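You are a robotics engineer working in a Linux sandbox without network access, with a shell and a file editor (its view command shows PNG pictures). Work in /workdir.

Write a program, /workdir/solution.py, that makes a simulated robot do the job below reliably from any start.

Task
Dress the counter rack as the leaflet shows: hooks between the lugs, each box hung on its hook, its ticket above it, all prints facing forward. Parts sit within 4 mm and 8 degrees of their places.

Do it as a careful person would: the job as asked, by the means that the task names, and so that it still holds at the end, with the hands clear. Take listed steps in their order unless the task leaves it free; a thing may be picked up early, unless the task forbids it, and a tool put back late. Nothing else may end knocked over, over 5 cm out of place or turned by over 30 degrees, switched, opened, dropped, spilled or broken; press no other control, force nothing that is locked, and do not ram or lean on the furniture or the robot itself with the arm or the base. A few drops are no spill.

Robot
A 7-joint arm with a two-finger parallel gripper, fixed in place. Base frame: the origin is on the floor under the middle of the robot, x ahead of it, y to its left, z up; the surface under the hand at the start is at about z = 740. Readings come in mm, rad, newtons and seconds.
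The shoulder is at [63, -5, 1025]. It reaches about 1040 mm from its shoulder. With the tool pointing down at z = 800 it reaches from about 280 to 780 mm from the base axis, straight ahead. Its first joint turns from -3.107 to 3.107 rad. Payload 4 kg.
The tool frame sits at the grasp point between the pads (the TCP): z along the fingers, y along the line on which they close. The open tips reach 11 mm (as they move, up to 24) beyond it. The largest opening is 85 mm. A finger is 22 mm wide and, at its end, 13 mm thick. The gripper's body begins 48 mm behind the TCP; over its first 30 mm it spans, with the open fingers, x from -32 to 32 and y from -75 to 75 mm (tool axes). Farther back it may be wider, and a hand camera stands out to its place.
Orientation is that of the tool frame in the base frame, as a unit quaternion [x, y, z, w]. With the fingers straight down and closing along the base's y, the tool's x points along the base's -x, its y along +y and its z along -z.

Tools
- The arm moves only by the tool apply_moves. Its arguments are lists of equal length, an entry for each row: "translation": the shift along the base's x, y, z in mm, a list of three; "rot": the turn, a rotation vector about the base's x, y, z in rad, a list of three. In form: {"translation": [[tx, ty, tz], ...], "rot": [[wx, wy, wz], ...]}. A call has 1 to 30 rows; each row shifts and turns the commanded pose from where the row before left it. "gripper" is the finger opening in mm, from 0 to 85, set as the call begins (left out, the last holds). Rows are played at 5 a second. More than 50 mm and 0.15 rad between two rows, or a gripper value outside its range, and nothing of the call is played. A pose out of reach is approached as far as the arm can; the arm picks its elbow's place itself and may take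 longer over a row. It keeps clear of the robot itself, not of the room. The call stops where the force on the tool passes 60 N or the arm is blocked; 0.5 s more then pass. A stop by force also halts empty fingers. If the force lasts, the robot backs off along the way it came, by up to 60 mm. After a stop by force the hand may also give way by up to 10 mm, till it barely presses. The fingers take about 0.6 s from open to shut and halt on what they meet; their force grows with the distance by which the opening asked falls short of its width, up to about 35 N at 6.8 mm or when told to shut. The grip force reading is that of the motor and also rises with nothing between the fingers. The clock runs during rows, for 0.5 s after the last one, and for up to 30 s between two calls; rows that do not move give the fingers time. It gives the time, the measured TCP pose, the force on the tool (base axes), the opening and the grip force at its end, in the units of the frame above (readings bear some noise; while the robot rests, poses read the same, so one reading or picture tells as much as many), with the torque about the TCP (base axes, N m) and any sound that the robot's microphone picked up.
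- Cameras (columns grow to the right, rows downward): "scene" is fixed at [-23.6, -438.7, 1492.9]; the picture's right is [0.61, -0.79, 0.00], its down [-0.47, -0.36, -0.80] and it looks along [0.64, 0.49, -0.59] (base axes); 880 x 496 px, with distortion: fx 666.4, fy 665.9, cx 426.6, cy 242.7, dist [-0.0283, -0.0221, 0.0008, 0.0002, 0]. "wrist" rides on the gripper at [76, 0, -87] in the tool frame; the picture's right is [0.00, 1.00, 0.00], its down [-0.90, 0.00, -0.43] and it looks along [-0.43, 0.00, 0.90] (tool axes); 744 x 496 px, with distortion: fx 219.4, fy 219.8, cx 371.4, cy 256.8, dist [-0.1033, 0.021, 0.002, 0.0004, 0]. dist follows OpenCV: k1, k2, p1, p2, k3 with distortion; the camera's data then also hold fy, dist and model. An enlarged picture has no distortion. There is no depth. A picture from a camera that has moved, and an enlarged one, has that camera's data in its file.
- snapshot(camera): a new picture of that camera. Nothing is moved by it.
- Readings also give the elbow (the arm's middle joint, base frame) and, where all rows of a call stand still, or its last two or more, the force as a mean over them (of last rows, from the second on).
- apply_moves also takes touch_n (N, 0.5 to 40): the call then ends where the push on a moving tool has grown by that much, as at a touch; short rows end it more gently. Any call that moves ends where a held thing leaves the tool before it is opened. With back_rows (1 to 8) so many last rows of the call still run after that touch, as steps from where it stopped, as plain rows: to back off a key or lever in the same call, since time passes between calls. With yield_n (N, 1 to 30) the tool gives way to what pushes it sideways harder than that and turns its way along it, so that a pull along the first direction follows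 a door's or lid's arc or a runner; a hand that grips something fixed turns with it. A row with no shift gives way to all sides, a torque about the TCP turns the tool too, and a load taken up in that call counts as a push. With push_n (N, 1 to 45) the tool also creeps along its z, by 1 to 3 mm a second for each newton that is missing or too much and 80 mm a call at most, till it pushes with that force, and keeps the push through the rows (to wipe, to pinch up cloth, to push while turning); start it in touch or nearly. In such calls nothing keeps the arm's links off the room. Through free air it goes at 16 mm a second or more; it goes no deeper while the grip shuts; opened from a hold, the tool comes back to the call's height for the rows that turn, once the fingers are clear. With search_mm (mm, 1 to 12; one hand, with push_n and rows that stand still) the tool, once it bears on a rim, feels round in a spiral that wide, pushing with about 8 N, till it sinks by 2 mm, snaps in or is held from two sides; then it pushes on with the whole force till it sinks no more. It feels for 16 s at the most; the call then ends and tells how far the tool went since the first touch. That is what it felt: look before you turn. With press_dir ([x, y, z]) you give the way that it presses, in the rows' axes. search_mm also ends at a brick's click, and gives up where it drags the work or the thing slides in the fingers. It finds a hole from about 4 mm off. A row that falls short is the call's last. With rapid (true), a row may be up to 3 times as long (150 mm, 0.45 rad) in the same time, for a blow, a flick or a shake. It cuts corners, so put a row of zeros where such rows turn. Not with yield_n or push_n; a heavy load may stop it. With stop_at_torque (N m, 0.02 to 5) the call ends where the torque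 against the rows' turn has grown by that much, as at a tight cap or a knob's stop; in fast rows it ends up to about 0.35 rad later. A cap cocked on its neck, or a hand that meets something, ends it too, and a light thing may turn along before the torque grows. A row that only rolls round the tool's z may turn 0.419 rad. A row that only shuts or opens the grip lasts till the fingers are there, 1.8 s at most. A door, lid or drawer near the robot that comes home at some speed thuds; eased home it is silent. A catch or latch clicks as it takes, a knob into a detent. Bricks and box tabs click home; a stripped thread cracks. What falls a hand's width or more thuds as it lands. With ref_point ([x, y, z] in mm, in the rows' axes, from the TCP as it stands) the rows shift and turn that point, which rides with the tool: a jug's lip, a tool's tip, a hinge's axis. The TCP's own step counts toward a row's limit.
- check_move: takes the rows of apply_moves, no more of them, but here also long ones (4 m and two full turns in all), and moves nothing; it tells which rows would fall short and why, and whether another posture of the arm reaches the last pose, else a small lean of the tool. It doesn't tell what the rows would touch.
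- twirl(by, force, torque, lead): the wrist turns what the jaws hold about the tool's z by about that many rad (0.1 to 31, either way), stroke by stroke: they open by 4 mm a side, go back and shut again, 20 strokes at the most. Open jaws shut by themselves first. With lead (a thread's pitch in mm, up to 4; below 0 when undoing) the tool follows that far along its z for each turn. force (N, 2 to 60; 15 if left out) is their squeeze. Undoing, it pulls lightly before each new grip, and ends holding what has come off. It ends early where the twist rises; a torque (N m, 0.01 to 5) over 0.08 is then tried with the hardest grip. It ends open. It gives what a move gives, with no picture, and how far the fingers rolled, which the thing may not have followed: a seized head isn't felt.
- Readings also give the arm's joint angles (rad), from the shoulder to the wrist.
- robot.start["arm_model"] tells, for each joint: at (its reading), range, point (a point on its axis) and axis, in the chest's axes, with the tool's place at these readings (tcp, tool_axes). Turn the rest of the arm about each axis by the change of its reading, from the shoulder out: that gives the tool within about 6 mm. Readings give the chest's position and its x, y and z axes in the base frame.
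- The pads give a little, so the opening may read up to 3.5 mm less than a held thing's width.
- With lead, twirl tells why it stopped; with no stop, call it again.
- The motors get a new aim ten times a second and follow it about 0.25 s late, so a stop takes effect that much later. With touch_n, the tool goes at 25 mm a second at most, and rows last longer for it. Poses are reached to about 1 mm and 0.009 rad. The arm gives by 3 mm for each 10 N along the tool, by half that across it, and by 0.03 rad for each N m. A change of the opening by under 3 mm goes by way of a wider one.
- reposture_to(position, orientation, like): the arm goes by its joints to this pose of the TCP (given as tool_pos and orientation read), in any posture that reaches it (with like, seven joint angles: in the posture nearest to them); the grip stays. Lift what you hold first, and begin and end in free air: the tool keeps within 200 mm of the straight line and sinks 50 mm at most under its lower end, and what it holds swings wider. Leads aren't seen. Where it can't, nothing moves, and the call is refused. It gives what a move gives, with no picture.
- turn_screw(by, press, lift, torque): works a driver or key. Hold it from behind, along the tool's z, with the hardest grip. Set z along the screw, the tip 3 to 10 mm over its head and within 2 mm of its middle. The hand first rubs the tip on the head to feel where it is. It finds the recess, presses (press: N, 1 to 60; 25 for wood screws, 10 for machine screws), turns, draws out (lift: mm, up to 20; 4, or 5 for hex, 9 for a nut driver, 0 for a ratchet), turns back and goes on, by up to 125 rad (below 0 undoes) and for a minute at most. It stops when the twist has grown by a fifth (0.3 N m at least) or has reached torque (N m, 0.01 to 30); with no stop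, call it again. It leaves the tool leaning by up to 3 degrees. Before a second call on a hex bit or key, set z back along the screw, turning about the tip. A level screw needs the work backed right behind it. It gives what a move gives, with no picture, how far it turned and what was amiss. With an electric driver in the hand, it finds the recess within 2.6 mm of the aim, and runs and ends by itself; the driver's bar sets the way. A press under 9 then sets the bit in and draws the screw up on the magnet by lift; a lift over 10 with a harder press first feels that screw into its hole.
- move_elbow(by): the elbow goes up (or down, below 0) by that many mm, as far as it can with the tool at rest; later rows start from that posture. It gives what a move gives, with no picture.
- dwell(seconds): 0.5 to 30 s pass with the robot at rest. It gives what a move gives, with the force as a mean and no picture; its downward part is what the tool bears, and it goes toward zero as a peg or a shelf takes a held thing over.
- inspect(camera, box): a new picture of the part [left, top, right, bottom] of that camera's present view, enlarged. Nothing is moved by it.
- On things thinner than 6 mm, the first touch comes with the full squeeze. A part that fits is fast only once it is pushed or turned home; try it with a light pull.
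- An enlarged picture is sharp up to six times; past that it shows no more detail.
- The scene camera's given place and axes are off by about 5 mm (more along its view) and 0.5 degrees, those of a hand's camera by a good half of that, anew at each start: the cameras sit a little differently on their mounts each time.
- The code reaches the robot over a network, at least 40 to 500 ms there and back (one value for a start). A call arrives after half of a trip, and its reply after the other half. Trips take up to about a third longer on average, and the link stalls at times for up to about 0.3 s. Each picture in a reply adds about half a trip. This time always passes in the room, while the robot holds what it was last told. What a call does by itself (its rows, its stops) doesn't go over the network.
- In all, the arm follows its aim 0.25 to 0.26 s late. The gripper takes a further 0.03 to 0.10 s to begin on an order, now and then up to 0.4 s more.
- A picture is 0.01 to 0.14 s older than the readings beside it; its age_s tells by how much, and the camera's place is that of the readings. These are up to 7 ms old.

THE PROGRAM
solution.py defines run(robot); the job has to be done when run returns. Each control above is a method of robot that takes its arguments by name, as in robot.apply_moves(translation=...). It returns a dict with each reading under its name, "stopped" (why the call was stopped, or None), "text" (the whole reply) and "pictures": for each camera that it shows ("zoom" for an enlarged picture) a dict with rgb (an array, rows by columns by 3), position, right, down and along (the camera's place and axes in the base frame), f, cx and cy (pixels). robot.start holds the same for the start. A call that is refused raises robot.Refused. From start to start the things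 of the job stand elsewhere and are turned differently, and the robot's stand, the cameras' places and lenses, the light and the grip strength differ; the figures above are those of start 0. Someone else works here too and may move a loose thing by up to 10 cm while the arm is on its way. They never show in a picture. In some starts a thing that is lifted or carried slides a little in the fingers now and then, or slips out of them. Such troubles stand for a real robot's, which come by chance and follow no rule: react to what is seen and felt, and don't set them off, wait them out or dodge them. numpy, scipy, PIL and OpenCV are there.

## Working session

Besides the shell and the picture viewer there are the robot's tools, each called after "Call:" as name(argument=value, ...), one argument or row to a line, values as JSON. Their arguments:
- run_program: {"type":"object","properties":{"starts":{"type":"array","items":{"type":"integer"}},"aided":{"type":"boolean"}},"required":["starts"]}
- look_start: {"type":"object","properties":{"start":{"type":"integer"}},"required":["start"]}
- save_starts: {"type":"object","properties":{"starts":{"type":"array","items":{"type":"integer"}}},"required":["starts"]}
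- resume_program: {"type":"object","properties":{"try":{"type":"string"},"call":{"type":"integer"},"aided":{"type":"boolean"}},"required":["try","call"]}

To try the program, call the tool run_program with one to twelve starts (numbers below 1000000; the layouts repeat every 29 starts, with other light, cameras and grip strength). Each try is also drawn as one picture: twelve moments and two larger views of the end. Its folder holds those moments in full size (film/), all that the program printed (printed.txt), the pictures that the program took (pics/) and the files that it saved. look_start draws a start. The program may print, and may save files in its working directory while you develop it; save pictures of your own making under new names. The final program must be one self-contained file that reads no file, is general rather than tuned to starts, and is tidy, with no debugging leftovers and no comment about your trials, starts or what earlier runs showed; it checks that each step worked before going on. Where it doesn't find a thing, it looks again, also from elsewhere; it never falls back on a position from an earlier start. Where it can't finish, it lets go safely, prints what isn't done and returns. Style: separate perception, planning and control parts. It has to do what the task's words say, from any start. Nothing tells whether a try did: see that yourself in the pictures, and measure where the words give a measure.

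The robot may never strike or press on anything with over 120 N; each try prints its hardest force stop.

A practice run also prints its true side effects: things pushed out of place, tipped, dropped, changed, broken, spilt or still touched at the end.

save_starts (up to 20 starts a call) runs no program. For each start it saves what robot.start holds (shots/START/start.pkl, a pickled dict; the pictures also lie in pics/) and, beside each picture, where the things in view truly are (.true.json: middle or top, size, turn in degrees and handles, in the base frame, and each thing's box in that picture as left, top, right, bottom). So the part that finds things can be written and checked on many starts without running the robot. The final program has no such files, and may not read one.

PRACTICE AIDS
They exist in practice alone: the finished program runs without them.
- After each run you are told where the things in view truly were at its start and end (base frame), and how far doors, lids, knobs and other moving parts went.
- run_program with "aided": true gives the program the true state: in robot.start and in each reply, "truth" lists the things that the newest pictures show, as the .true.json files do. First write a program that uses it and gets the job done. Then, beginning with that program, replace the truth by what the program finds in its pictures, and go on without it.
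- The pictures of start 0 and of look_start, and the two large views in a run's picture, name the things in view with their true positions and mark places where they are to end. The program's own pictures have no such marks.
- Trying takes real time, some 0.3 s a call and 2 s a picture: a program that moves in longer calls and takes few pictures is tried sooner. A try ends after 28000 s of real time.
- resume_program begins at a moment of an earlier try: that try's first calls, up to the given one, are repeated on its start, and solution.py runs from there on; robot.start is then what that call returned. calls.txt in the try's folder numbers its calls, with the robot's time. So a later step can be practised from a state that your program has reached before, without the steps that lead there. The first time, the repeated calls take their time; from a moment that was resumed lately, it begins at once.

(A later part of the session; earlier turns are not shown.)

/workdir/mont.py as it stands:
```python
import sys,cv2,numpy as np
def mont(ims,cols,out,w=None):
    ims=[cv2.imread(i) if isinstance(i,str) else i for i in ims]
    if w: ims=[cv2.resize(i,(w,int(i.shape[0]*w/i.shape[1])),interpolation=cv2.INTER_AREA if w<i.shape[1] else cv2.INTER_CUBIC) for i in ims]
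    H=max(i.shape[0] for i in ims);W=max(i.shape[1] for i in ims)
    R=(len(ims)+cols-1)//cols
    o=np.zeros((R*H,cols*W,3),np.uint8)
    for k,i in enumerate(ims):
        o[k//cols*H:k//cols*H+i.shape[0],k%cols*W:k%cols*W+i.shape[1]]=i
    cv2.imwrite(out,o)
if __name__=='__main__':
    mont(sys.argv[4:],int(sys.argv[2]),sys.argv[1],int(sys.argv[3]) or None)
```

```bash
cd /workdir && cat src/b_shapes.py
```

```text
# ======================================================================================
# The things.  In each one's frame x points to the right, y to the back and z up.
# ======================================================================================

TABLE_Z = 740.0
ORDER = ("red", "green", "blue")            # the leaflet's order, from left to right
PAD_SINKS = 0.45
PAINTS = ORDER + ("yellow", "wood", "white", "dark")

# Rack: origin on the table, under the middle of the bar.
BASE_TOP, BAR_TOP, LUG_TOP, PITCH = 8.2, 185.5, 191.0, 90.0
LABEL = (-100.15, 100.15, -83.1, -52.8)
# Hook: origin in the middle of the head's underside, where it rests on a bar.
HEAD_WIDTH, HEAD_DEPTH, HEAD_TOP, PLATE, HOOK_HANGS = 26.0, 14.4, 17.0, 34.0, 56.0
PRONG_Z, PRONG_BEND, PRONG_TIP = -27.0, -59.0, np.array([0.0, -68.0, -22.6])
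# Box: origin in the middle of its top face, under the tab.
BOX_SIZES = {"red": (54.0, 18.0, 88.0), "green": (50.0, 22.0, 80.0), "blue": (52.0, 22.0, 62.0)}
TAB_TOP, HOLE_MIDDLE, HANGS_BELOW, HANGS_AHEAD = 26.0, 11.5, 17.0, 36.5
# Ticket: origin in the middle of the card's lower edge, above the tongue.
CARD_WIDTH, CARD_DEPTH, CARD_TOP, TONGUE_WIDTH, TONGUE, TICKET_STANDS = 54.0, 2.6, 36.0, 16.0, 14.0, 19.0

# A flat polygon on a thing.  It may have a paint (rectangles only) and its rim may show as edges.
Face = namedtuple("Face", "normal corners paint rimmed", defaults=(None, True))


def level(x0, x1, y0, y1, z, *look):
    return Face(UP, [(x0, y0, z), (x1, y0, z), (x1, y1, z), (x0, y1, z)], *look)


def upright(normal, x0, x1, y, z0, z1, *look):
    return Face(normal, [(x0, y, z0), (x1, y, z0), (x1, y, z1), (x0, y, z1)], *look)


def faces_of(block, paint=None, **others):
    """A block's six faces, in one paint but for the sides that are named."""
    faces, names = [], ("left", "right", "front", "back", "bottom", "top")
    for name, (axis, sign) in zip(names, itertools.product(range(3), (-1, 1))):
        corners = block.corners()[Block.SIGNS[:, axis] == sign][[0, 1, 3, 2]]
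        faces.append(Face(sign * block.frame[:3, axis], corners, others.get(name, paint)))
    return faces


class Shape:
    """What a thing looks like (points on its edges and on its paint) and what it fills (blocks)."""

    def __init__(self, faces, blocks, rods=(), spacing=1.5):
        self.blocks = blocks
        lines, dabs = {}, []
        for face in faces:
            corners = np.array(face.corners, float)
            for a, b in zip(corners, np.roll(corners, -1, axis=0)) if face.rimmed else ():
                lines.setdefault((*sorted([tuple(a.round(2)), tuple(b.round(2))]), 0), []).append(face.normal)
            if face.paint:
                sides = corners[[1, 3]] - corners[0]
                lengths = np.linalg.norm(sides, axis=1)
                counts = np.clip(np.rint(lengths / (5 * spacing)), 1, 8).astype(int)
                for point in corners[0] + grid(*[(np.arange(n) + 0.5) / n for n in counts]) @ sides:
                    dabs.append([*point, *face.normal, PAINTS.index(face.paint), lengths.prod() / counts.prod()])
        lines.update({(tuple(a), tuple(b), side * radius): [np.zeros(3)] for a, b, radius in rods for side in (-1, 1)})
        marks = []
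        for (a, b, radius), normals in lines.items():
            way, length = unit(np.subtract(b, a)), np.linalg.norm(np.subtract(b, a))
            margin = min(1.0, length / 4)
            for along in np.linspace(margin, length - margin, int(np.clip(length / spacing, 2, 24))):
                marks.append([*(a + along * way), *way, *normals[0], *normals[-1], radius])
        self.marks, self.dabs = np.array(marks), np.array(dabs).reshape(-1, 8)

    def pinched(self, tool, width):
        """The shape as it shows between the pads of a tool at this pose: they sink in a little."""
        points = apply(inverse(tool), self.marks[:, :3])
        under = (np.abs(points[:, 0]) < 11) & (points[:, 2] < tip_reach(width))
        points[under, 1] = np.clip(points[under, 1], PAD_SINKS - width / 2, width / 2 - PAD_SINKS)
        shape = copy.copy(self)
        shape.marks = np.hstack([apply(tool, points), self.marks[:, 3:]])
        return shape

    def _unhidden(self, eye, points):
        return ~np.any([np.zeros(len(points), bool)] + [block.hides(eye, points) for block in self.blocks], axis=0)

    def edges_seen(self, eye, stride=1):
        """Points on the edges that show from the eye (in the shape's frame), and the edges' directions."""
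        points, ways, first, second, radius = np.split(self.marks[::stride], (3, 6, 9, 12), axis=1)
        toward = unit(eye - points)
        across = np.cross(ways, toward)
        facing = np.maximum((first * toward).sum(axis=1), (second * toward).sum(axis=1))
        seen = ((facing > 0.06) | (radius[:, 0] != 0)) & (np.linalg.norm(across, axis=1) > 0.25)
        points = points + radius * unit(across)
        seen &= self._unhidden(eye, points + np.abs(radius) * toward * 2)
        return points[seen], ways[seen]

    def paint_seen(self, eye):
        """Points on the paint that shows from the eye, their paints and the areas that they show."""
        points, normals, paints, areas = np.split(self.dabs, (3, 6, 7), axis=1)
        facing = (normals * unit(eye - points)).sum(axis=1)
        seen = (facing > 0.15) & self._unhidden(eye, points)
        return points[seen], paints[seen, 0].astype(int), (areas[:, 0] * facing)[seen]


def rack_shapes():
    """The whole rack; its base alone; and the bar around one hook's place, in that hook's frame."""
    base = Block((-154.5, -89.7, 0), (154.5, 44.7, BASE_TOP))
    bar = Block((-135, -3, BAR_TOP - 20), (135, 3, BAR_TOP))
    posts = [Block((x - 7.7, -7.7, BASE_TOP), (x + 7.7, 7.7, LUG_TOP - 0.3)) for x in (-143, 143)]
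    lugs = [Block((x + 15 * s, -3, BAR_TOP), (x + 20 * s, 3, LUG_TOP)) for x in (-PITCH, 0, PITCH) for s in (-1, 1)]
    plate = [level(-154.5, 154.5, -89.7, 44.7, BASE_TOP), level(*LABEL, BASE_TOP, "yellow"),
             level(-100, 100, -48, -18, BASE_TOP, "dark", False)]
    plate += [level(106 * s, 150 * s, -85, -50, BASE_TOP, "dark", False) for s in (-1, 1)]
    frame = faces_of(bar)[2:] + [face for post in posts for face in faces_of(post)]
    frame += [level(x + 16 * s, x + 20 * s, -3, 3, LUG_TOP) for x in (-PITCH, 0, PITCH) for s in (-1, 1)]
    seat = [level(16 * s, 20 * s, -3, 3, LUG_TOP - BAR_TOP) for s in (-1, 1)]
    seat += [Face(UP, [(a, y, 0), (b, y, 0)]) for a, b in ((-45, -22), (-13, 13), (22, 45)) for y in (-3, 3)]
    return (Shape(plate + frame, [base, bar] + posts + lugs), Shape(plate, [base, bar] + posts, spacing=3.0),
            Shape(seat, [], spacing=1.0))


def hook_shape():
    w, d = HEAD_WIDTH / 2, HEAD_DEPTH / 2
    head = Block((-w, -d, 0), (w, d, HEAD_TOP))
    plates = [Block((-w, -d, -PLATE), (w, -4, 0)), Block((-w, 4, -18), (w, d, 0))]
    faces = faces_of(head, "white", top=None, bottom=None) + [level(-9.55, 9.55, -2.2, 2.2, HEAD_TOP)]
    faces += [level(-w, w, 3 * s, d * s, HEAD_TOP, "white", False) for s in (-1, 1)]
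    faces += [face for plate in plates for face in faces_of(plate, "white")[:5]]
    bend = (0, PRONG_BEND, PRONG_Z)
    prong = Block((-1.4, PRONG_TIP[1] - 2, PRONG_Z - 1.4), (1.4, -d, PRONG_Z + 1.4))
    rods = [((0, -d - 2, PRONG_Z), bend, 2.0), (bend, PRONG_TIP, 2.0), (PRONG_TIP + LEFT, PRONG_TIP + RIGHT, 2.0)]
    return Shape(faces, [head] + plates + [prong], rods)


def box_shape(colour):
    width, depth, height = BOX_SIZES[colour]
    w, d = width / 2, depth / 2
    body = Block((-w, -d, -height), (w, d, 0))
    rim = [(-18, 0), (18, 0), (18, 15), (14, TAB_TOP), (-14, TAB_TOP), (-18, 15)]
    hole = [(-7.5, 6), (7.5, 6), (7.5, 15), (0, 19.3), (-7.5, 15)]
    faces = faces_of(body, colour, front=None, back="white") + [level(-14, 14, -0.7, 0.7, TAB_TOP)]
    faces.append(upright(FRONT, -w, w, -d, -0.4 * height, 0, colour, False))
    for normal in (FRONT, BACK):
        faces += [Face(normal, [(x, 0.7 * normal[1], z) for x, z in line]) for line in (rim, hole)]
        faces += [upright(normal, 9 * s, 17 * s, 0.7 * normal[1], 0, 20, "white", False) for s in (-1, 1)]
    tab = [Block((-18, -0.7, 0), (18, 0.7, 6)), Block((-14, -0.7, 19.3), (14, 0.7, TAB_TOP))]
    tab += [Block((7.5 * s, -0.7, 6), (17 * s, 0.7, 19)) for s in (-1, 1)]
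    return Shape(faces, [body] + tab, spacing=2.0)


def ticket_shape(colour):
    w, d = CARD_WIDTH / 2, CARD_DEPTH / 2
    card = Block((-w, -d, 0), (w, d, CARD_TOP))
    tongue = Block((-TONGUE_WIDTH / 2, -d, -TONGUE), (TONGUE_WIDTH / 2, d, 0))
    faces = faces_of(card, colour, front=None) + faces_of(tongue, colour)[:5]
    faces += [upright(FRONT, -w, w, -d, 22, CARD_TOP, colour), upright(FRONT, -21, 21, -d, 3, 19, "yellow", False)]
    return Shape(faces, [card, tongue], spacing=1.5)


def holder_shape(*blocks):
    return Shape([face for block in blocks for face in faces_of(block, "wood")], list(blocks), spacing=4.0)


RACK, RACK_BASE, SEAT = rack_shapes()
HOOK = hook_shape()
BOXES = {colour: box_shape(colour) for colour in ORDER}
TICKETS = {colour: ticket_shape(colour) for colour in ORDER}
HOOK_HOLDER = holder_shape(Block((-80, -50.3, 0), (80, 24.7, 10)), Block((-80, -3, 10), (80, 3, HOOK_HANGS)))
TICKET_HOLDER = holder_shape(Block((-35, -55, 0), (35, 55, 18)))


def tip_reach(gap):
    """How far the finger tips reach beyond the TCP at this opening."""
    return 24.0 - 13.0 * (max(gap - 7, 0) / 78.0) ** 2.2


@functools.lru_cache(maxsize=None)
def hand_blocks(gap):
    """The hand, in the tool frame: the fingers (four blocks), their links, the body, and what lies behind."""
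    g, tip = gap / 2, tip_reach(gap)
    wide = max(g + 33, 64)
    parts = [(11, 0, 13, tip - 14, tip), (11, 0, 19, tip - 39, tip - 14), (19.5, -3, 33, -48, tip - 39)]
    blocks = [Block((-x, s * max(g + y0, 0), z0), (x, s * (g + y1), z1)) for x, y0, y1, z0, z1 in parts for s in (-1, 1)]
    return blocks + [Block((-32, -wide, -90), (32, wide, -48)), Block((40, -23, -125), (100, 23, -76)),
                     Block((-46, -46, -360), (46, 46, -90)), Block((40, -48, -185), (85, 48, -125)),
                     Block((-60, -16, -145), (-38, 16, -90))]
```

```bash
cd /workdir && cat src/c_fit.py && cat dev.py
```

```text
# ======================================================================================
# Perception: pictures, and how well a shape at a place agrees with them
# ======================================================================================

DIRECTIONS = 8
HUES = {"red": (2, 9, 0.42), "green": (134, 30, 0.22), "blue": (220, 18, 0.36),     # hue, its leeway,
        "yellow": (50, 9, 0.5), "wood": (27, 9, 0.26)}                              # least saturation


def sample(image, pixels):
    """Bilinear look-up of an image at an array of pixels."""
    flat = pixels.reshape(-1, 2).astype(np.float32)
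    rows = np.zeros((-(-len(flat) // 1024) * 1024, 2), np.float32)
    rows[:len(flat)] = flat
    out = cv2.remap(image, rows.reshape(-1, 1024, 2), None, cv2.INTER_LINEAR, borderMode=cv2.BORDER_REPLICATE)
    return out.reshape(len(rows), -1)[:len(flat)].reshape(pixels.shape[:-1] + image.shape[2:])


def blur(image, sigma):
    return cv2.GaussianBlur(image, (0, 0), sigma)


def plain_grey(rgb):
    """The usual colour of a picture's dull, fairly bright parts: the table's, where that fills the view."""
    pixels = rgb[::4, ::4].reshape(-1, 3).astype(float)
    top = pixels.max(axis=1)
    dull = pixels[(np.ptp(pixels, axis=1) < 0.3 * top) & (top < 215)]
    return np.median(dull[dull.sum(axis=1) >= np.percentile(dull.sum(axis=1), 35)], axis=0)


class View:
    """A picture with its camera.  `given` is the camera's reported pose and `pose` the corrected one;
    `hand` lists the blocks of the robot's hand that stood in the view; `grey` is the table's colour."""

    def __init__(self, picture, correction=np.eye(4), grey=None):
        self.rgb = np.ascontiguousarray(picture["rgb"])
        axes = np.column_stack([picture["right"], picture["down"], picture["along"]])
        self.given = pose(picture["position"], Rotation.from_matrix(axes).as_matrix())
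        self.pose = self.given @ correction
        self.focal = np.array([picture["f"], picture.get("fy", picture["f"])], float)
        self.centre = np.array([picture["cx"], picture["cy"]], float)
        self.lens = np.array(picture.get("dist", np.zeros(5)), float)
        self.size = np.array(self.rgb.shape[1::-1])
        self.grey = plain_grey(self.rgb) if grey is None else grey
        self.tool, self.hand = None, []
        self._kept = {}

    @property
    def eye(self):
        return self.pose[:3, 3]

    def _keep(self, key, make):
        if key not in self._kept:
            self._kept[key] = make()
        return self._kept[key]

    def pixels(self, local):
        """Where points, given in the camera's frame, lie in the picture."""
        x, y = (np.clip(local[..., i] / np.maximum(local[..., 2], 1e-3), -2.6, 2.6) for i in (0, 1))
        if self.lens.any():
            k1, k2, p1, p2, k3 = self.lens
            rr = np.minimum(x * x + y * y, 6.0 if k2 > 0 else 1.5)
            gain = 1 + rr * (k1 + rr * (k2 + rr * k3))
            x, y = (x * gain + 2 * p1 * x * y + p2 * (rr + 2 * x * x),
                    y * gain + p1 * (rr + 2 * y * y) + 2 * p2 * x * y)
        return np.stack([x, y], axis=-1) * self.focal + self.centre

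    def project(self, points):
        return self.pixels(apply(inverse(self.pose), points))

    def scale(self, point):
        """Pixels to the mm at this point."""
        return self.focal[0] / max((point - self.eye) @ self.pose[:3, 2], 50.0)

    def sees(self, points, blockers=(), margin=4):
        pixels = self.project(points)
        seen = np.all((pixels > margin) & (pixels < self.size - 1 - margin), axis=-1)
        seen &= (points - self.eye) @ self.pose[:3, 2] > 20
        for block in [*self.hand, *blockers]:
            seen &= ~block.hides(self.eye, points)
        return seen

    def depths(self, blockers):
        """For every fourth pixel, the depth at which the hand or one of these blocks ends the view."""
        def rays():
            pixels = 4 * grid(range(self.size[1] // 4 + 1), range(self.size[0] // 4 + 1))[:, None, ::-1] + 1.5
            matrix = np.array([[self.focal[0], 0, self.centre[0]], [0, self.focal[1], self.centre[1]], [0, 0, 1]])
            flat = cv2.undistortPoints(np.ascontiguousarray(pixels), matrix, self.lens).reshape(-1, 2)
            return np.column_stack([flat, np.ones(len(flat))]).reshape(-1, self.size[0] // 4 + 1, 3)
        ways = self._keep("rays", rays)
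        depths = np.full(ways.shape[:2], np.inf, np.float32)
        for block in placed([*self.hand, *blockers], inverse(self.pose)):
            pixels = np.clip(self.pixels(block.corners()) / 4, -9, 999)
            (x0, y0), (x1, y1) = np.maximum(pixels.min(axis=0) - 3, 0), np.maximum(pixels.max(axis=0) + 4, 0)
            part = np.s_[int(y0):int(y1), int(x0):int(x1)]
            depths[part] = np.minimum(depths[part], block.entry(np.zeros(3), ways[part]))
        return depths

    def blurred(self, sigma):
        step = round(np.log(max(sigma, 0.7) / 0.7) / np.log(1.5))
        return self._keep(("blurred", step), lambda: blur(self.rgb.astype(np.float32), 0.7 * 1.5 ** step))

    def _paints(self):
        hue, saturation, value = cv2.split(cv2.cvtColor(self.blurred(0.7) / np.float32(self.grey), cv2.COLOR_RGB2HSV))
        maps = {name: ramp(np.abs((hue - middle + 180) % 360 - 180), leeway + 6, leeway)
                * ramp(saturation, least - 0.1, least + 0.1) * ramp(value, 0.15, 0.3)
                for name, (middle, leeway, least) in HUES.items()}
        maps["white"] = ramp(saturation, 0.3, 0.14) * ramp(value, 0.3, 0.7) * (0.6 + 0.4 * ramp(value, 1.05, 1.3))
        maps["dark"] = ramp(value, 0.8, 0.65) * ramp(saturation, 0.5, 0.3)
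        return [maps[name] for name in PAINTS]

    def _edges(self, sigma):
        image = np.log(self.blurred(sigma) + 15)
        gx, gy = (cv2.Sobel(image, -1, dx, 1 - dx) * np.float32(np.hypot(sigma, 0.8) * 0.31) for dx in (1, 0))
        xx, xy, yy = ((a * b).mean(axis=2) for a, b in ((gx, gx), (gx, gy), (gy, gy)))
        for angle in (np.arange(DIRECTIONS) * 2 * np.pi / DIRECTIONS).astype(np.float32):
            across = np.sqrt(np.maximum(2 * (np.cos(angle) * (yy - xx) - 2 * np.sin(angle) * xy) - xx - yy, 0))
            yield ramp(across, 0.02, 1.02) / (ramp(across, 0.02, 1.02) + 0.06)

    def layers(self, radius):
        """Maps that are high within about this many pixels of an edge in each direction, and of each paint."""
        step = round(np.log2(max(radius, 1.0)) * 2)
        radius = 2 ** (step / 2)
        shrink = max(1.0, radius / 2)

        def small(image):
            return cv2.resize(image, None, fx=1 / shrink, fy=1 / shrink, interpolation=cv2.INTER_AREA)

        def make():
            disc = cv2.getStructuringElement(cv2.MORPH_ELLIPSE, (2 * int(0.6 * radius) + 1,) * 2)
            edges = np.array([blur(small(cv2.dilate(e, disc)), 0.6 * radius / shrink)
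                              for e in self._edges(max(0.7, radius / 6))])
            clutter = blur(edges.mean(axis=0), 2 * radius / shrink)
            paints = [blur(small(p), 0.7 * radius / shrink) for p in self._keep("paints", self._paints)]
            return np.concatenate([1.6 * (edges - 0.6 * clutter), 1.5 * np.array(paints) - 0.5]).astype(np.float32)
        return self._keep(("layers", step), make), shrink


class Sight:
    """A view made ready for scoring things near a point, to within a leeway in mm."""

    def __init__(self, view, point, leeway, blockers=()):
        self.view, self.back = view, inverse(view.pose)
        self.layers, self.shrink = view.layers(leeway * view.scale(point))
        self.depths = view.depths(blockers)

    def look_up(self, local, layers):
        """The layers' values at points in the camera's frame, and which of the points are in sight."""
        pixels = self.view.pixels(local) + 0.5
        inside = np.all((pixels > 2) & (pixels < self.view.size - 2 - self.shrink), axis=-1) & (local[..., 2] > 20)
        pixels[~inside] = 0
        (x, y), (column, row) = (np.moveaxis((pixels / k).astype(int), -1, 0) for k in (self.shrink, 4))
        return self.layers[layers, y, x], inside & (local[..., 2] < self.depths[row, column] + 4)

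    def tally(self, shape, places):
        """Sums of agreement and of weight for places that are all turned much like the first."""
        locally = self.back @ places
        eye = inverse(locally[0])[:3, 3]
        marks, ways = shape.edges_seen(eye, stride=1 + len(shape.marks) // 300)
        dabs, paints, areas = shape.paint_seen(eye)
        along = self.view.pixels(apply(locally[0], marks + ways)) - self.view.pixels(apply(locally[0], marks))
        directions = np.rint(bearing(along.T) / np.pi * DIRECTIONS).astype(int) % DIRECTIONS
        weights = np.r_[np.full(len(marks), 0.6 / max(len(marks), 1)), 0.4 * areas / max(areas.sum(), 1)]
        values, seen = self.look_up(apply(locally, np.vstack([marks, dabs])), np.r_[directions, DIRECTIONS + paints])
        return (values * seen) @ weights, seen @ weights


def scores(shape, sights, places):
    """How well the shape, at each of these places, agrees with the sights: about 0.2 by chance, 1 at best."""
    total, weight = np.sum([sight.tally(shape, places) for sight in sights], axis=0)
    return total / (weight + 0.12)


class Guess:
    """A place that is in doubt by sigma, along and about the axes of a frame."""

    def __init__(self, place, frame, sigma):
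        self.place, self.frame, self.sigma = place, frame, np.array(sigma, float)
        self._in_frame = inverse(frame) @ place

    def at(self, x):
        return self.frame @ nudge(x) @ self._in_frame


def climb(shape, sights, guess, x=np.zeros(6), spread=1.0, rounds=5, count=250):
    """Search near the guess, from its offset x on, for the offset that scores best.  Gives it and its score."""
    dice = np.random.default_rng(0)
    for shrink in spread * 0.6 ** np.arange(rounds):
        trials = x + np.vstack([np.zeros(6), dice.normal(size=(count, 6))]) * guess.sigma * shrink
        score = scores(shape, sights, guess.at(trials))
        best = np.argmax(score - 0.004 * ((trials / guess.sigma) ** 2).sum(axis=1))
        x = trials[best]
    return x, score[best]


def edge_rows(view, shape, model, x, sigma, reach, blockers):
    """For the shape's visible edge points: the contrast peaks across each (their offsets in steps and
    their worth), and the steps by which one sigma of each unknown moves the point."""
    locally = model(x, view)
    points, ways = shape.edges_seen(inverse(locally)[:3, 3])
    seen = view.sees(apply(view.pose @ locally, points), blockers)
    if not seen.any():
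        return None
    points, ways = points[seen], ways[seen]
    pixels = view.pixels(apply(locally, points))
    along = unit(view.pixels(apply(locally, points + 0.5 * ways)) - pixels)
    normal = along[:, ::-1] * (1, -1)
    step = max(0.5, reach * view.focal[0] / np.median(apply(locally, points)[:, 2]) / 16)
    slope = np.column_stack([((view.pixels(apply(model(x + probe, view), points)) - pixels) * normal).sum(axis=1)
                             for probe in np.diag(sigma * 0.01)]) * 100 / step
    line = pixels[:, None] + np.arange(-18, 19)[None, :, None] * step * normal[:, None]
    side = along[:, None] * max(1.5, step)
    colour = sum(sample(view.blurred(0.8 * step), line + k * side) for k in (-1, 0, 1)) / 3
    contrast = (np.linalg.norm(colour[:, 2:] - colour[:, :-2], axis=2)
                / np.sqrt(colour[:, 1:-1].mean(axis=2) / 100 + 0.25) / min(1.0, step))
    middle, left, right = contrast[:, 1:-1], contrast[:, :-2], contrast[:, 2:]
    peak = (middle >= left) & (middle > right)
    offsets = np.arange(-16, 17) + peak * 0.5 * (right - left) / np.maximum(2 * middle - left - right, 1e-6)
    return offsets, peak * middle / (middle + 25), slope


def fit_edges(views, shape, model, sigma, x, reaches=(2.0, 1.2), blockers=()):
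    """Refine the unknowns x, each expected within its sigma of 0, so that the shape's edges lie on those
    in the views.  model(x, view) gives the shape's pose in the camera's frame; reaches are the half widths,
    in mm, of the strips searched beside the edges.  Gives x and the share of edge points that were found."""
    sigma, support = np.asarray(sigma, float), 0.0
    for reach in reaches:
        rows = [r for r in (edge_rows(v, shape, model, x, sigma, reach, blockers) for v in views) if r]
        if sum(len(r[0]) for r in rows) < 12:
            return x, 0.0
        offsets, worths, slope = map(np.vstack, zip(*rows))
        step, index = np.zeros(len(x)), np.arange(len(slope))
        for width in (5, 4, 3, 2.5, 2, 2, 2):
            near = worths * np.exp(-0.5 * np.minimum(((offsets - (slope @ step)[:, None]) / width) ** 2, 60))
            best = near.argmax(axis=1)
            weight = near[index, best] * min(1.0, 60 / len(slope)) / width
            step = np.linalg.solve(slope.T @ (slope * weight[:, None]) + np.eye(len(x)),
                                   slope.T @ (weight * offsets[index, best]) - x / sigma)
        x, support = x + step * sigma, np.mean(near[index, best] > 0.15)
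    return x, support


Fit = namedtuple("Fit", "place score support")


def refine(shape, views, guess, blockers=(), leeways=(2.5, 1.0)):
    """The shape's place near a guess, to a fraction of a mm."""
    x, score = np.zeros(6), 0.0
    for stage, leeway in enumerate(leeways):
        sights = [Sight(view, guess.frame[:3, 3], leeway, blockers) for view in views]
        x, score = climb(shape, sights, guess, x, spread=0.4 ** stage, count=600)
    x, support = fit_edges(views, shape, lambda x, view: inverse(view.pose) @ guess.at(x), guess.sigma, x,
                           blockers=blockers)
    return Fit(guess.at(x), scores(shape, sights, guess.at(x)[None])[0], support)
import glob,pickle,json,os,sys,time,re
import numpy as np, cv2
from mont import mont
np.set_printoptions(suppress=True,precision=2,linewidth=200)
G={}
def load(g,upto='y'):
    global G; G=g
    for f in sorted(glob.glob('/workdir/src/[a-y]_*.py')):
        if os.path.basename(f)[0]<=upto: exec(compile(open(f).read(),f,'exec'),g)
def draw(view,shape,place,img=None,col=(255,0,255),text=None):
    if img is None: img=view.rgb[:,:,::-1].copy()
    P=G['apply'](place,shape.edges_seen(G['apply'](G['inverse'](place),view.eye))[0])
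    for u in view.project(P[view.sees(P)]):
        cv2.circle(img,(int(u[0]*16),int(u[1]*16)),18,col,-1,cv2.LINE_AA,4)
    if text: cv2.putText(img,text,(5,28),0,.9,(0,255,255),2)
    return img
def views_of(run):
    out={}
    with open(f'/workdir/runs/{run}/views.pkl','rb') as f:
        while True:
            try: d=pickle.load(f)
            except EOFError: break
            d['pic']['rgb']=cv2.imdecode(d['pic']['rgb'],1); out[d['n']]=d
    return out
def mkview(d,corr=None,grey=None):
    v=G['View'](d['pic'],d['correction'] if corr is None else corr,grey if grey is not None else d.get('grey')); v.tool=d['tool']
    if v.tool is not None: v.hand=G['placed'](G['hand_blocks'](round(d['gap'])+1)[:6],v.tool)
    v.n=d['n']; return v
def tpose(t, local): return G['pose'](t['centre'], [0, 0, np.radians(t['yaw'])]) @ G['pose'](local)
```

```bash
cd /workdir && cat src/k_arm.py src/m_control.py src/z_dev.py && cat exp2.py
```

```text
# ======================================================================================
# Planning: the arm's postures
# ======================================================================================

def tool_turn(heading, tilt):
    """The tool's rotation with the fingers leaning by tilt toward heading, the camera on that side."""
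    c, s, ct, st = np.cos(heading), np.sin(heading), np.cos(tilt), np.sin(tilt)
    x, z = np.array([c * ct, s * ct, st]), np.array([c * st, s * st, -ct])
    return np.column_stack([x, np.cross(z, x), z])


class Kinematics:
    def __init__(self, start):
        model = start["arm_model"]
        chest = pose(start["chest position"], np.array(start["chest axes"]).T)
        self.at = np.array(model["at"])
        self.low, self.high = np.array(model["range"]).T
        self.points = apply(chest, model["point"])
        self.axes = unit(np.array(model["axis"]) @ chest[:3, :3].T)
        self.tool = chest @ pose(model["tcp"], np.array(model["tool_axes"]).T)
        self.shoulder = np.array([*self.points[0, :2], self.points[1, 2]])

    def forward(self, joints):
        """The tool's pose, its Jacobian and a point on each joint's axis."""
        turn, shift = np.eye(3), np.zeros(3)
        points, axes = np.empty((7, 3)), np.empty((7, 3))
        for i in range(7):
            points[i], axes[i] = turn @ self.points[i] + shift, turn @ self.axes[i]
            turn = turn @ cv2.Rodrigues(self.axes[i] * (joints[i] - self.at[i]))[0]
            shift = points[i] - turn @ self.points[i]
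        tool = pose(shift, turn) @ self.tool
        return tool, np.vstack([np.cross(axes, tool[:3, 3] - points).T / 300, axes.T]), points

    def solve(self, goal, joints, free=(0, 1, 2, 3, 4, 5, 6)):
        """Joint angles near the given ones that put the tool at the goal, or None."""
        joints, free = np.array(joints, float), list(free)
        for _ in range(30):
            tool, jacobian, _ = self.forward(joints)
            miss = np.r_[(goal[:3, 3] - tool[:3, 3]) / 300, turn_between(tool, goal)]
            if miss @ miss < 4e-6:
                return joints
            j = jacobian[:, free]
            change = j.T @ np.linalg.solve(j @ j.T + (1e-4 + 0.02 * min(miss @ miss, 1)) * np.eye(6), miss)
            joints[free] += change * min(1, 0.5 / np.abs(change).max())
            joints[3] = max(joints[3], 0.02)
        return None

    def strain(self, joints):
        """How awkward a posture is: near a joint's end, near a singular wrist, or with the elbow aside."""
        room = np.minimum(joints - self.low, self.high - joints)
        if room.min() < 0.06 or joints[3] < 0.3:
            return np.inf
        return (0.5 * joints[2] ** 2 + 8 * np.sum(np.maximum(0, 0.4 - room) ** 2)
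                + 8 * max(0, 0.35 - abs(joints[5])) ** 2 + 3 * max(0, 0.75 - joints[3]) ** 2)

    def posture(self, goals):
        """The easiest posture for the first of these poses from which the others can be followed.
        Gives its strain and its joint angles; the strain is infinite where there is none."""
        goal = goals[0]
        bearing = np.arctan2(*(goal[:3, 3] - self.shoulder)[1::-1]) * np.sign(self.axes[0, 2])
        upright = np.array([bearing, 0.6, 0, 1.3, 0, 1.2, 0])
        tool, jacobian, _ = self.forward(upright)
        x = tool[:3, :3].T @ goal[:3, 0]
        upright[6] = np.sign(jacobian[3:, 6] @ tool[:3, 2]) * np.arctan2(x[1], x[0])
        upright = self.solve(goal, upright, (0, 1, 3, 4, 5, 6))
        best = (np.inf, None)
        for swivel in () if upright is None else (0, 0.3, -0.3, 0.6, -0.6, 0.9, -0.9):
            if 0.5 * swivel ** 2 >= best[0]:
                break
            first = self.solve(goal, np.r_[upright[:2], swivel, upright[3:]], (0, 1, 3, 4, 5, 6))
            if first is None:
                continue
            joints = first = wrap(first)
            worst = self.strain(first)
            for later in goals[1:]:
                if worst < best[0]:
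                    joints = self.solve(later, joints)
                    worst = np.inf if joints is None else max(worst, self.strain(joints))
            if worst < best[0]:
                best = (worst, first)
        return best


# ======================================================================================
# Control: moving the arm and taking pictures
# ======================================================================================

class Trouble(Exception):
    """A step did not go as planned."""


class Arm:
    def __init__(self, robot):
        self.robot = robot
        self.kinematics = Kinematics(robot.start)
        self._read(robot.start)
        first = View(robot.start["pictures"]["wrist"])
        self.lens = first
        self.mounts = [inverse(self.tool) @ first.given]
        self.correction = np.eye(4)
        self.zoom_error = 0.0

    def _read(self, reply):
        self.tool = pose(reply["tool_pos"], Rotation.from_quat(reply["orientation"]).as_matrix())
        self.joints = np.array(reply["joint angles"])
        self.gap = reply["finger_gap"]
        self.force = np.array(reply.get("mean force", reply["contact_force"]))
        self.stopped = reply["stopped"]
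        self.reply = reply  # DEV
        return reply

    @property
    def mount(self):
        """The hand camera's reported pose in the tool frame, averaged over the pictures so far."""
        mounts = np.array(self.mounts)
        return pose(mounts[:, :3, 3].mean(axis=0), Rotation.from_matrix(mounts[:, :3, :3]).mean().as_matrix())

    @property
    def camera(self):
        """The hand camera's corrected pose in the tool frame."""
        return self.mount @ self.correction

    def move(self, *goals, speed=150.0, **options):
        """Go through these poses on straight lines; true if the way was not cut short."""
        shifts, turns, at = [], [], self.tool
        for goal in goals:
            shift, turn = goal[:3, 3] - at[:3, 3], turn_between(at, goal)
            rows = max(1, int(np.ceil(max(np.linalg.norm(shift) * 5 / speed, np.linalg.norm(turn) / 0.13))))
            shifts += [(shift / rows).tolist()] * rows
            turns += [(turn / rows).tolist()] * rows
            at = goal
        for i in range(0, len(shifts), 30):
            self._read(self.robot.apply_moves(translation=shifts[i:i + 30], rot=turns[i:i + 30], **options))
            note("move", self, goals[-1], options)  # DEV
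            if self.stopped:
                return False
        distance, angle = apart(self.tool, goals[-1])
        return distance < 6 and angle < 0.04

    def settle(self, goal, within=0.35):
        """Take out what is left of the distance to a goal in free air."""
        for _ in range(5):
            distance, angle = apart(self.tool, goal)
            if distance < within and angle < 0.004:
                break
            self.move(goal, speed=60)

    def grip(self, gap):
        still = [[0.0, 0.0, 0.0]] * 3
        self._read(self.robot.apply_moves(translation=still, rot=still, gripper=float(gap)))
        note("grip", self, self.tool, gap)  # DEV

    def rest(self, seconds=0.5):
        self._read(self.robot.dwell(seconds=seconds))

    def swing(self, goal, joints):
        """Go by the joints to a pose in the given posture."""
        try:
            self._read(self.robot.reposture_to(position=goal[:3, 3].tolist(), like=joints.tolist(),
                                               orientation=Rotation.from_matrix(goal[:3, :3]).as_quat().tolist()))
        except self.robot.Refused as refusal:
            raise Trouble(f"the arm cannot swing there: {refusal}")
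        note("swing", self, goal, joints.round(2))  # DEV

    def picture(self, points=None, margin=0.0):
        """A picture from the hand camera: all of its view, or enlarged around these points."""
        if points is None:
            reply = self.robot.snapshot(camera="wrist")
        else:
            pixels, depth = self.lens.project(points, self.tool @ self.camera)
            extra = margin * self.lens.focal[0] / max(np.median(depth), 50)
            low, high = pixels.min(axis=0) - extra, pixels.max(axis=0) + extra
            half = np.minimum(np.maximum((high - low) / 2, self.lens.size / 12), self.lens.size / 2)
            middle = np.clip((low + high) / 2, half, self.lens.size - half)
            box = [int(round(v)) for v in (*(middle - half), *(middle + half))]
            reply = self.robot.inspect(camera="wrist", box=box)
        picture = reply["pictures"]["wrist" if points is None else "zoom"]
        self.seen = reply.get("truth")  # DEV
        view = View(picture, self.correction, self.zoom_error)
        self.mounts.append(inverse(self.tool) @ view.given)
        view.tool = view.given @ inverse(self.mount)
        view.blockers = [block.moved(view.tool) for block in hand_blocks(self.gap)[:5]]
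        keep_picture(view, picture, self)  # DEV
        return view


import pickle, time
np.set_printoptions(suppress=True, precision=2, linewidth=200)
LOG = open("log.txt", "w")
COUNT = [0]
def log(*a):
    print(*a, file=LOG, flush=True)
def note(kind, arm, goal, extra):
    r = arm.reply
    log(f"    {kind} t={r['t']} at {arm.tool[:3,3]} miss {arm.tool[:3,3]-goal[:3,3]} {np.linalg.norm(turn_between(arm.tool,goal)):.3f} F {arm.force} gap {arm.gap} {extra or '' if isinstance(extra,dict) else extra} {arm.stopped or ''}",
        *[l for l in r['text'].split('\n') if l.split(':')[0] not in ('t','tool_pos','orientation','contact_force','mean force','wrist_torque','finger_gap','grasp_force','joint angles','elbow','chest position','chest axes',"joints allow a turn about the tool's z of") and l!=arm.stopped and not l.startswith('stopped')])
def keep_picture(view, picture, arm):
    COUNT[0] += 1
    view.number = COUNT[0]
    log(f"    picture {COUNT[0]} f={picture['f']}")
    p = dict(picture); p['rgb'] = cv2.imencode('.jpg', picture['rgb'], [cv2.IMWRITE_JPEG_QUALITY, 97, cv2.IMWRITE_JPEG_SAMPLING_FACTOR, cv2.IMWRITE_JPEG_SAMPLING_FACTOR_444])[1]
    with open("views.pkl", "ab") as f:
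        pickle.dump(dict(n=COUNT[0], pic=p, correction=arm.correction, zoom_error=arm.zoom_error, tool=getattr(view,'tool',None), gap=arm.gap, truth=arm.seen), f)
def show(tag, view, shape, fit):
    place = getattr(fit, 'place', fit)
    log(f"  {tag} pic {getattr(view,'number',0)} at {place[:3,3]} rot {np.degrees(Rotation.from_matrix(place[:3,:3]).as_euler('xyz'))}", *([f"support {fit.support:.2f} n {fit.count} x {fit.x[:3]} {np.degrees(fit.x[3:6])}"] if hasattr(fit,'place') else []))
    img = view.rgb[:, :, ::-1].copy()
    for u in view.project(apply(place, shape.points[shape.visible(view, place)]))[0]:
        cv2.circle(img, (int(u[0] * 16), int(u[1] * 16)), 20, (255, 0, 255), -1, cv2.LINE_AA, 4)
    cv2.putText(img, f"{getattr(view,'number',0)} {tag}", (5, 25), 0, 0.9, (0, 255, 255), 2)
    cv2.imwrite(f"o{getattr(view,'number',0):03d}_{tag.replace(' ','_')}.jpg", img)

def truth(arm, name):
    return [t for t in TRUTH if t['name'] == name]
def tpose(t, local):
    return pose(t['centre'], [0, 0, np.radians(t['yaw'])]) @ pose(local)
SAFE = 1040
def travel(arm, goals, safe=SAFE):
    g = goals[0]; up = g.copy(); up[2, 3] = max(g[2, 3], safe)
    strain, joints = arm.kinematics.posture([up] + list(goals))
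    if joints is None: raise Trouble('no posture')
    if arm.tool[2, 3] < safe - 5:
        a = arm.tool.copy(); a[2, 3] = safe; arm.move(a)
    arm.swing(up, joints)
    if up[2, 3] > g[2, 3]: arm.move(g)
def pts(shape, place): return apply(place, np.vstack([b.corners() for b in shape.blocks]))
def look_from(arm, point, heading, tilt, distance, aside=0.0):
    R = tool_turn(heading, tilt); eye = np.array(point) + distance * UP + aside * np.array([np.cos(heading), np.sin(heading), 0])
    return pose(eye - R @ arm.camera[:3, 3], R)
def calibrate(arm, rack):
    views = []; h = yaw_of(rack) + np.pi / 2
    for turn, y in ((-1.4, -90), (1.4, -90), (0, -10)):
        for back in (0, 40, 80, 120):
            g = look_from(arm, apply(rack, (0, y - back, BAR_TOP)), h + turn, 0.35, 190)
            if arm.kinematics.posture([g])[1] is not None: break
        travel(arm, [g], 1000); arm.rest()
        views.append(arm.picture(apply(rack, [(x, yy, z) for x in (-115, 115) for yy, z in ((-90, 0), (0, 190))]), 10))
    base = [v.focal.copy() for v in views]
    for shape, reaches in ((LABEL_ONLY, (12, 6, 3)), (RACK, (2.5, 1.5, 1.2))):
        c0, r0 = arm.correction, rack
        def model(x, view):
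            return r0 @ nudge([x[6], x[7], x[8], 0, 0, x[9]]), view.given @ c0 @ nudge(x)
        f = fit_edges(views, shape, model, [3, 3, 3, .005, .005, .005, 3, 3, .3, .02], reaches, search=False)
        rack = model(f.x, views[0])[0]; arm.correction = c0 @ nudge(f.x)
        for v in views: v.pose = v.given @ arm.correction
        log('calib', arm.correction[:3, 3], turn_between(np.eye(4), arm.correction) * 1000, f.support, rack[:3, 3], np.degrees(yaw_of(rack)))
    for v in views: show('rack', v, RACK, rack)
    return rack
def held(arm, shape, hand, tag, pivot, extra=None, margin=10):
    arm.rest()
    P = pts(shape, arm.tool @ hand)
    v = arm.picture(P if extra is None else np.vstack([P, extra]), margin)
    f = fit_place([v], shape, v.tool @ hand, [.5, 2, 2, .05, .02, .02], (5, 2.5, 1.2, 1), pivot); show(tag, v, shape, f)
    T = [t for t in arm.seen if t['name'] == NAMES[id(shape)]]
    if T:
        t = min(T, key=lambda t: np.linalg.norm(t['centre'] - v.tool[:3, 3]))
        log('  TRUE in hand', apply(inverse(v.tool), t['centre']), 'at', t['centre'], t['yaw'], t['tilt'], 'gap', arm.gap, 't', arm.reply['t'])
    else: log('  TRUE not seen; gap', arm.gap)
    return inverse(v.tool) @ f.place, v
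NAMES = {id(HOOK): 'display hook', id(TICKET): 'hook ticket', id(BOXES['red']): 'crayon box', id(BOXES['green']): 'chalk box', id(BOXES['blue']): 'paper clip box'}
def grasp_pose(tilt, point):
    return pose(point, tool_turn(np.pi / 2, tilt))
def pick(arm, shape, place, grasp, width, tag, sigma, pivot):
    g = place @ grasp
    above = shifted(g, 60 * UP)
    travel(arm, [above, g]); arm.grip(min(85, width + 18)); arm.rest()
    v = arm.picture(pts(shape, place), 12)
    f = fit_place([v], shape, place, sigma, (5, 2.5, 1.2, 1), pivot); show(tag + ' before', v, shape, f)
    log('  TRUE before', [(t['centre'], t['yaw']) for t in arm.seen if t['name'] == NAMES[id(shape)]])
    place = f.place; flat = pose(place[:3, 3], [0, 0, yaw_of(place)]); g = flat @ grasp
    arm.move(shifted(g, 30 * UP)); arm.move(g, speed=50); arm.settle(g, .6)
    hand = inverse(arm.tool) @ place
    arm.grip(0); arm.grip(0); held(arm, shape, hand, tag + ' shut', pivot)
    arm.move(shifted(arm.tool, 50 * UP), speed=50)
    return held(arm, shape, hand, tag + ' lifted', pivot)[0]

def look_at(arm, point, heading, slant, distance):
    R = tool_turn(heading, slant + 0.15)
    way = np.array([np.cos(heading) * np.sin(slant), np.sin(heading) * np.sin(slant), -np.cos(slant)])
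    return pose(np.array(point) - distance * way - R @ arm.camera[:3, 3], R)
def survey(arm, rack):
    for x in (-300, -150, 0, 150, 300):
        p = apply(rack, (x, -110, 0))
        try: travel(arm, [look_at(arm, p, yaw_of(rack) + np.pi / 2, .3, 430)], 1000)
        except Trouble: travel(arm, [look_at(arm, p, np.arctan2(p[1], p[0]), .45, 430)], 1000)
        arm.rest(); arm.picture(apply(rack, [(x + a, b, 0) for a in (-200, 200) for b in (-280, 110)])); log('SURVEY')
def run(robot):
    try: run2(robot)
    except Trouble as e: log('TROUBLE', e)
def run2(robot):
    global TRUTH
    arm = Arm(robot); TRUTH = list(robot.start['truth'])
    dice = np.random.default_rng(int(robot.start['tool_pos'][0] * 10) % 1000)
    c = np.mean([t['centre'] for t in TRUTH if 'box' in t['name']], 0)
    if not truth(arm, 'counter rack'):
        travel(arm, [pose([*(c[:2] * 1.0), 1100], tool_turn(np.arctan2(c[1], c[0]), .4))]); TRUTH += [t for t in robot.snapshot(camera='wrist')['truth'] if t['name'] == 'counter rack']
    rack = calibrate(arm, tpose(truth(arm, 'counter rack')[0], (0, 22.5, -95)))
    log('RACK', rack.tolist())
    survey(arm, rack)
    def everything():
        p = apply(rack, (0, -110, 0)); travel(arm, [look_at(arm, p, yaw_of(rack) + np.pi / 2, .15, 520)], 1100); arm.rest(); arm.picture(); return arm.seen
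    T = everything()
    for t in T:
        old = [o for o in TRUTH if o['name'] == t['name']]
        if len(old) < (3 if t['name'] in ('display hook', 'hook ticket') else 1) and all(o['centre'] != t['centre'] for o in old): TRUTH.append(t)
    jobs = []
    for t in truth(arm, 'display hook'):
        p = tpose(t, (0, 31.8, 9))
        jobs.append((p, [pose((0, 0, 20), tool_turn(h, tl)) for h in (0, np.pi) for tl in (0.0, .3)] + [pose((0, -9, 28), tool_turn(np.pi / 2, .6))], 15, 'hook'))
    for colour, name in zip(ORDER, ('crayon box', 'chalk box', 'paper clip box')):
        w, d, h = BOX_SIZES[colour]
        jobs.append((tpose(truth(arm, name)[0], (0, 0, (h + 26) / 2 - 26)), [pose((0, 0, -9), tool_turn(hh, .2)) for hh in (np.pi / 2, -np.pi / 2)], w, colour))
    for t in sorted(truth(arm, 'hook ticket'), key=lambda t: np.hypot(*t['centre'][:2])):
        jobs.append((tpose(t, (0, 0, -11)), [pose((0, -3, 28), tool_turn(np.pi / 2, tl)) for tl in (.4, .6)], 54, 'ticket'))
    spots = [(-90, -20), (-200, -20), (60, -200), (-60, -120), (120, -110), (-120, -200), (200, -200), (90, -60), (0, -130)]
    for (p, grasps, w, tag), spot in zip(jobs, spots):
        best = grasps[int(np.argmin([arm.kinematics.posture([shifted(p @ g, 100 * UP), p @ g])[0] + .1 * i for i, g in enumerate(grasps)]))]
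        g = p @ best
        try:
            travel(arm, [shifted(g, 60 * UP), g], 960); arm.grip(min(85, w + 18)); arm.move(g, speed=60); arm.grip(0)
            arm.move(shifted(g, 60 * UP)); log(tag, 'gap', arm.gap, 'joints', arm.joints)
            if tag == 'hook': arm.rest(); arm.picture(pts(HOOK, arm.tool @ inverse(best)), 10)
            q = apply(rack, (*spot, 0)); q[2] = 740 + (255 if tag in ('hook', 'ticket') else dice.uniform(170, 250))
            up = arm.tool.copy(); up[2, 3] = q[2] - 10; arm.move(up)
            end = pose(q, tool_turn(yaw_of(rack) + np.pi / 2, .3)) if tag != 'hook' else pose(q, arm.tool[:3, :3])
            way = unit(q - arm.tool[:3, 3]); arm.move(shifted(end, -60 * way)); log('joints', arm.joints)
            arm.move(end, gripper=85.0); arm.rest(1)
            a = arm.tool.copy(); a[2, 3] = 1040; arm.move(a)
        except Trouble as e: log('TROUBLE', tag, e)
    survey(arm, rack)
    for t in everything():
        if t['name'] in NAMES.values():
            log('DROPPED', t['name'], apply(inverse(rack), t['centre']), t['yaw'], t['tilt'], t['size'])
            p = np.array(t['centre'], float); h = np.arctan2(p[1], p[0])
            for dh, sl in ((-.7, .45), (.7, .45)):
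                try: travel(arm, [look_at(arm, p, h + dh, sl, 330 if abs(apply(inverse(rack), p)[1]) > 110 else 400)], 1000); arm.rest(); arm.picture([p], 70)
                except Trouble: pass
```

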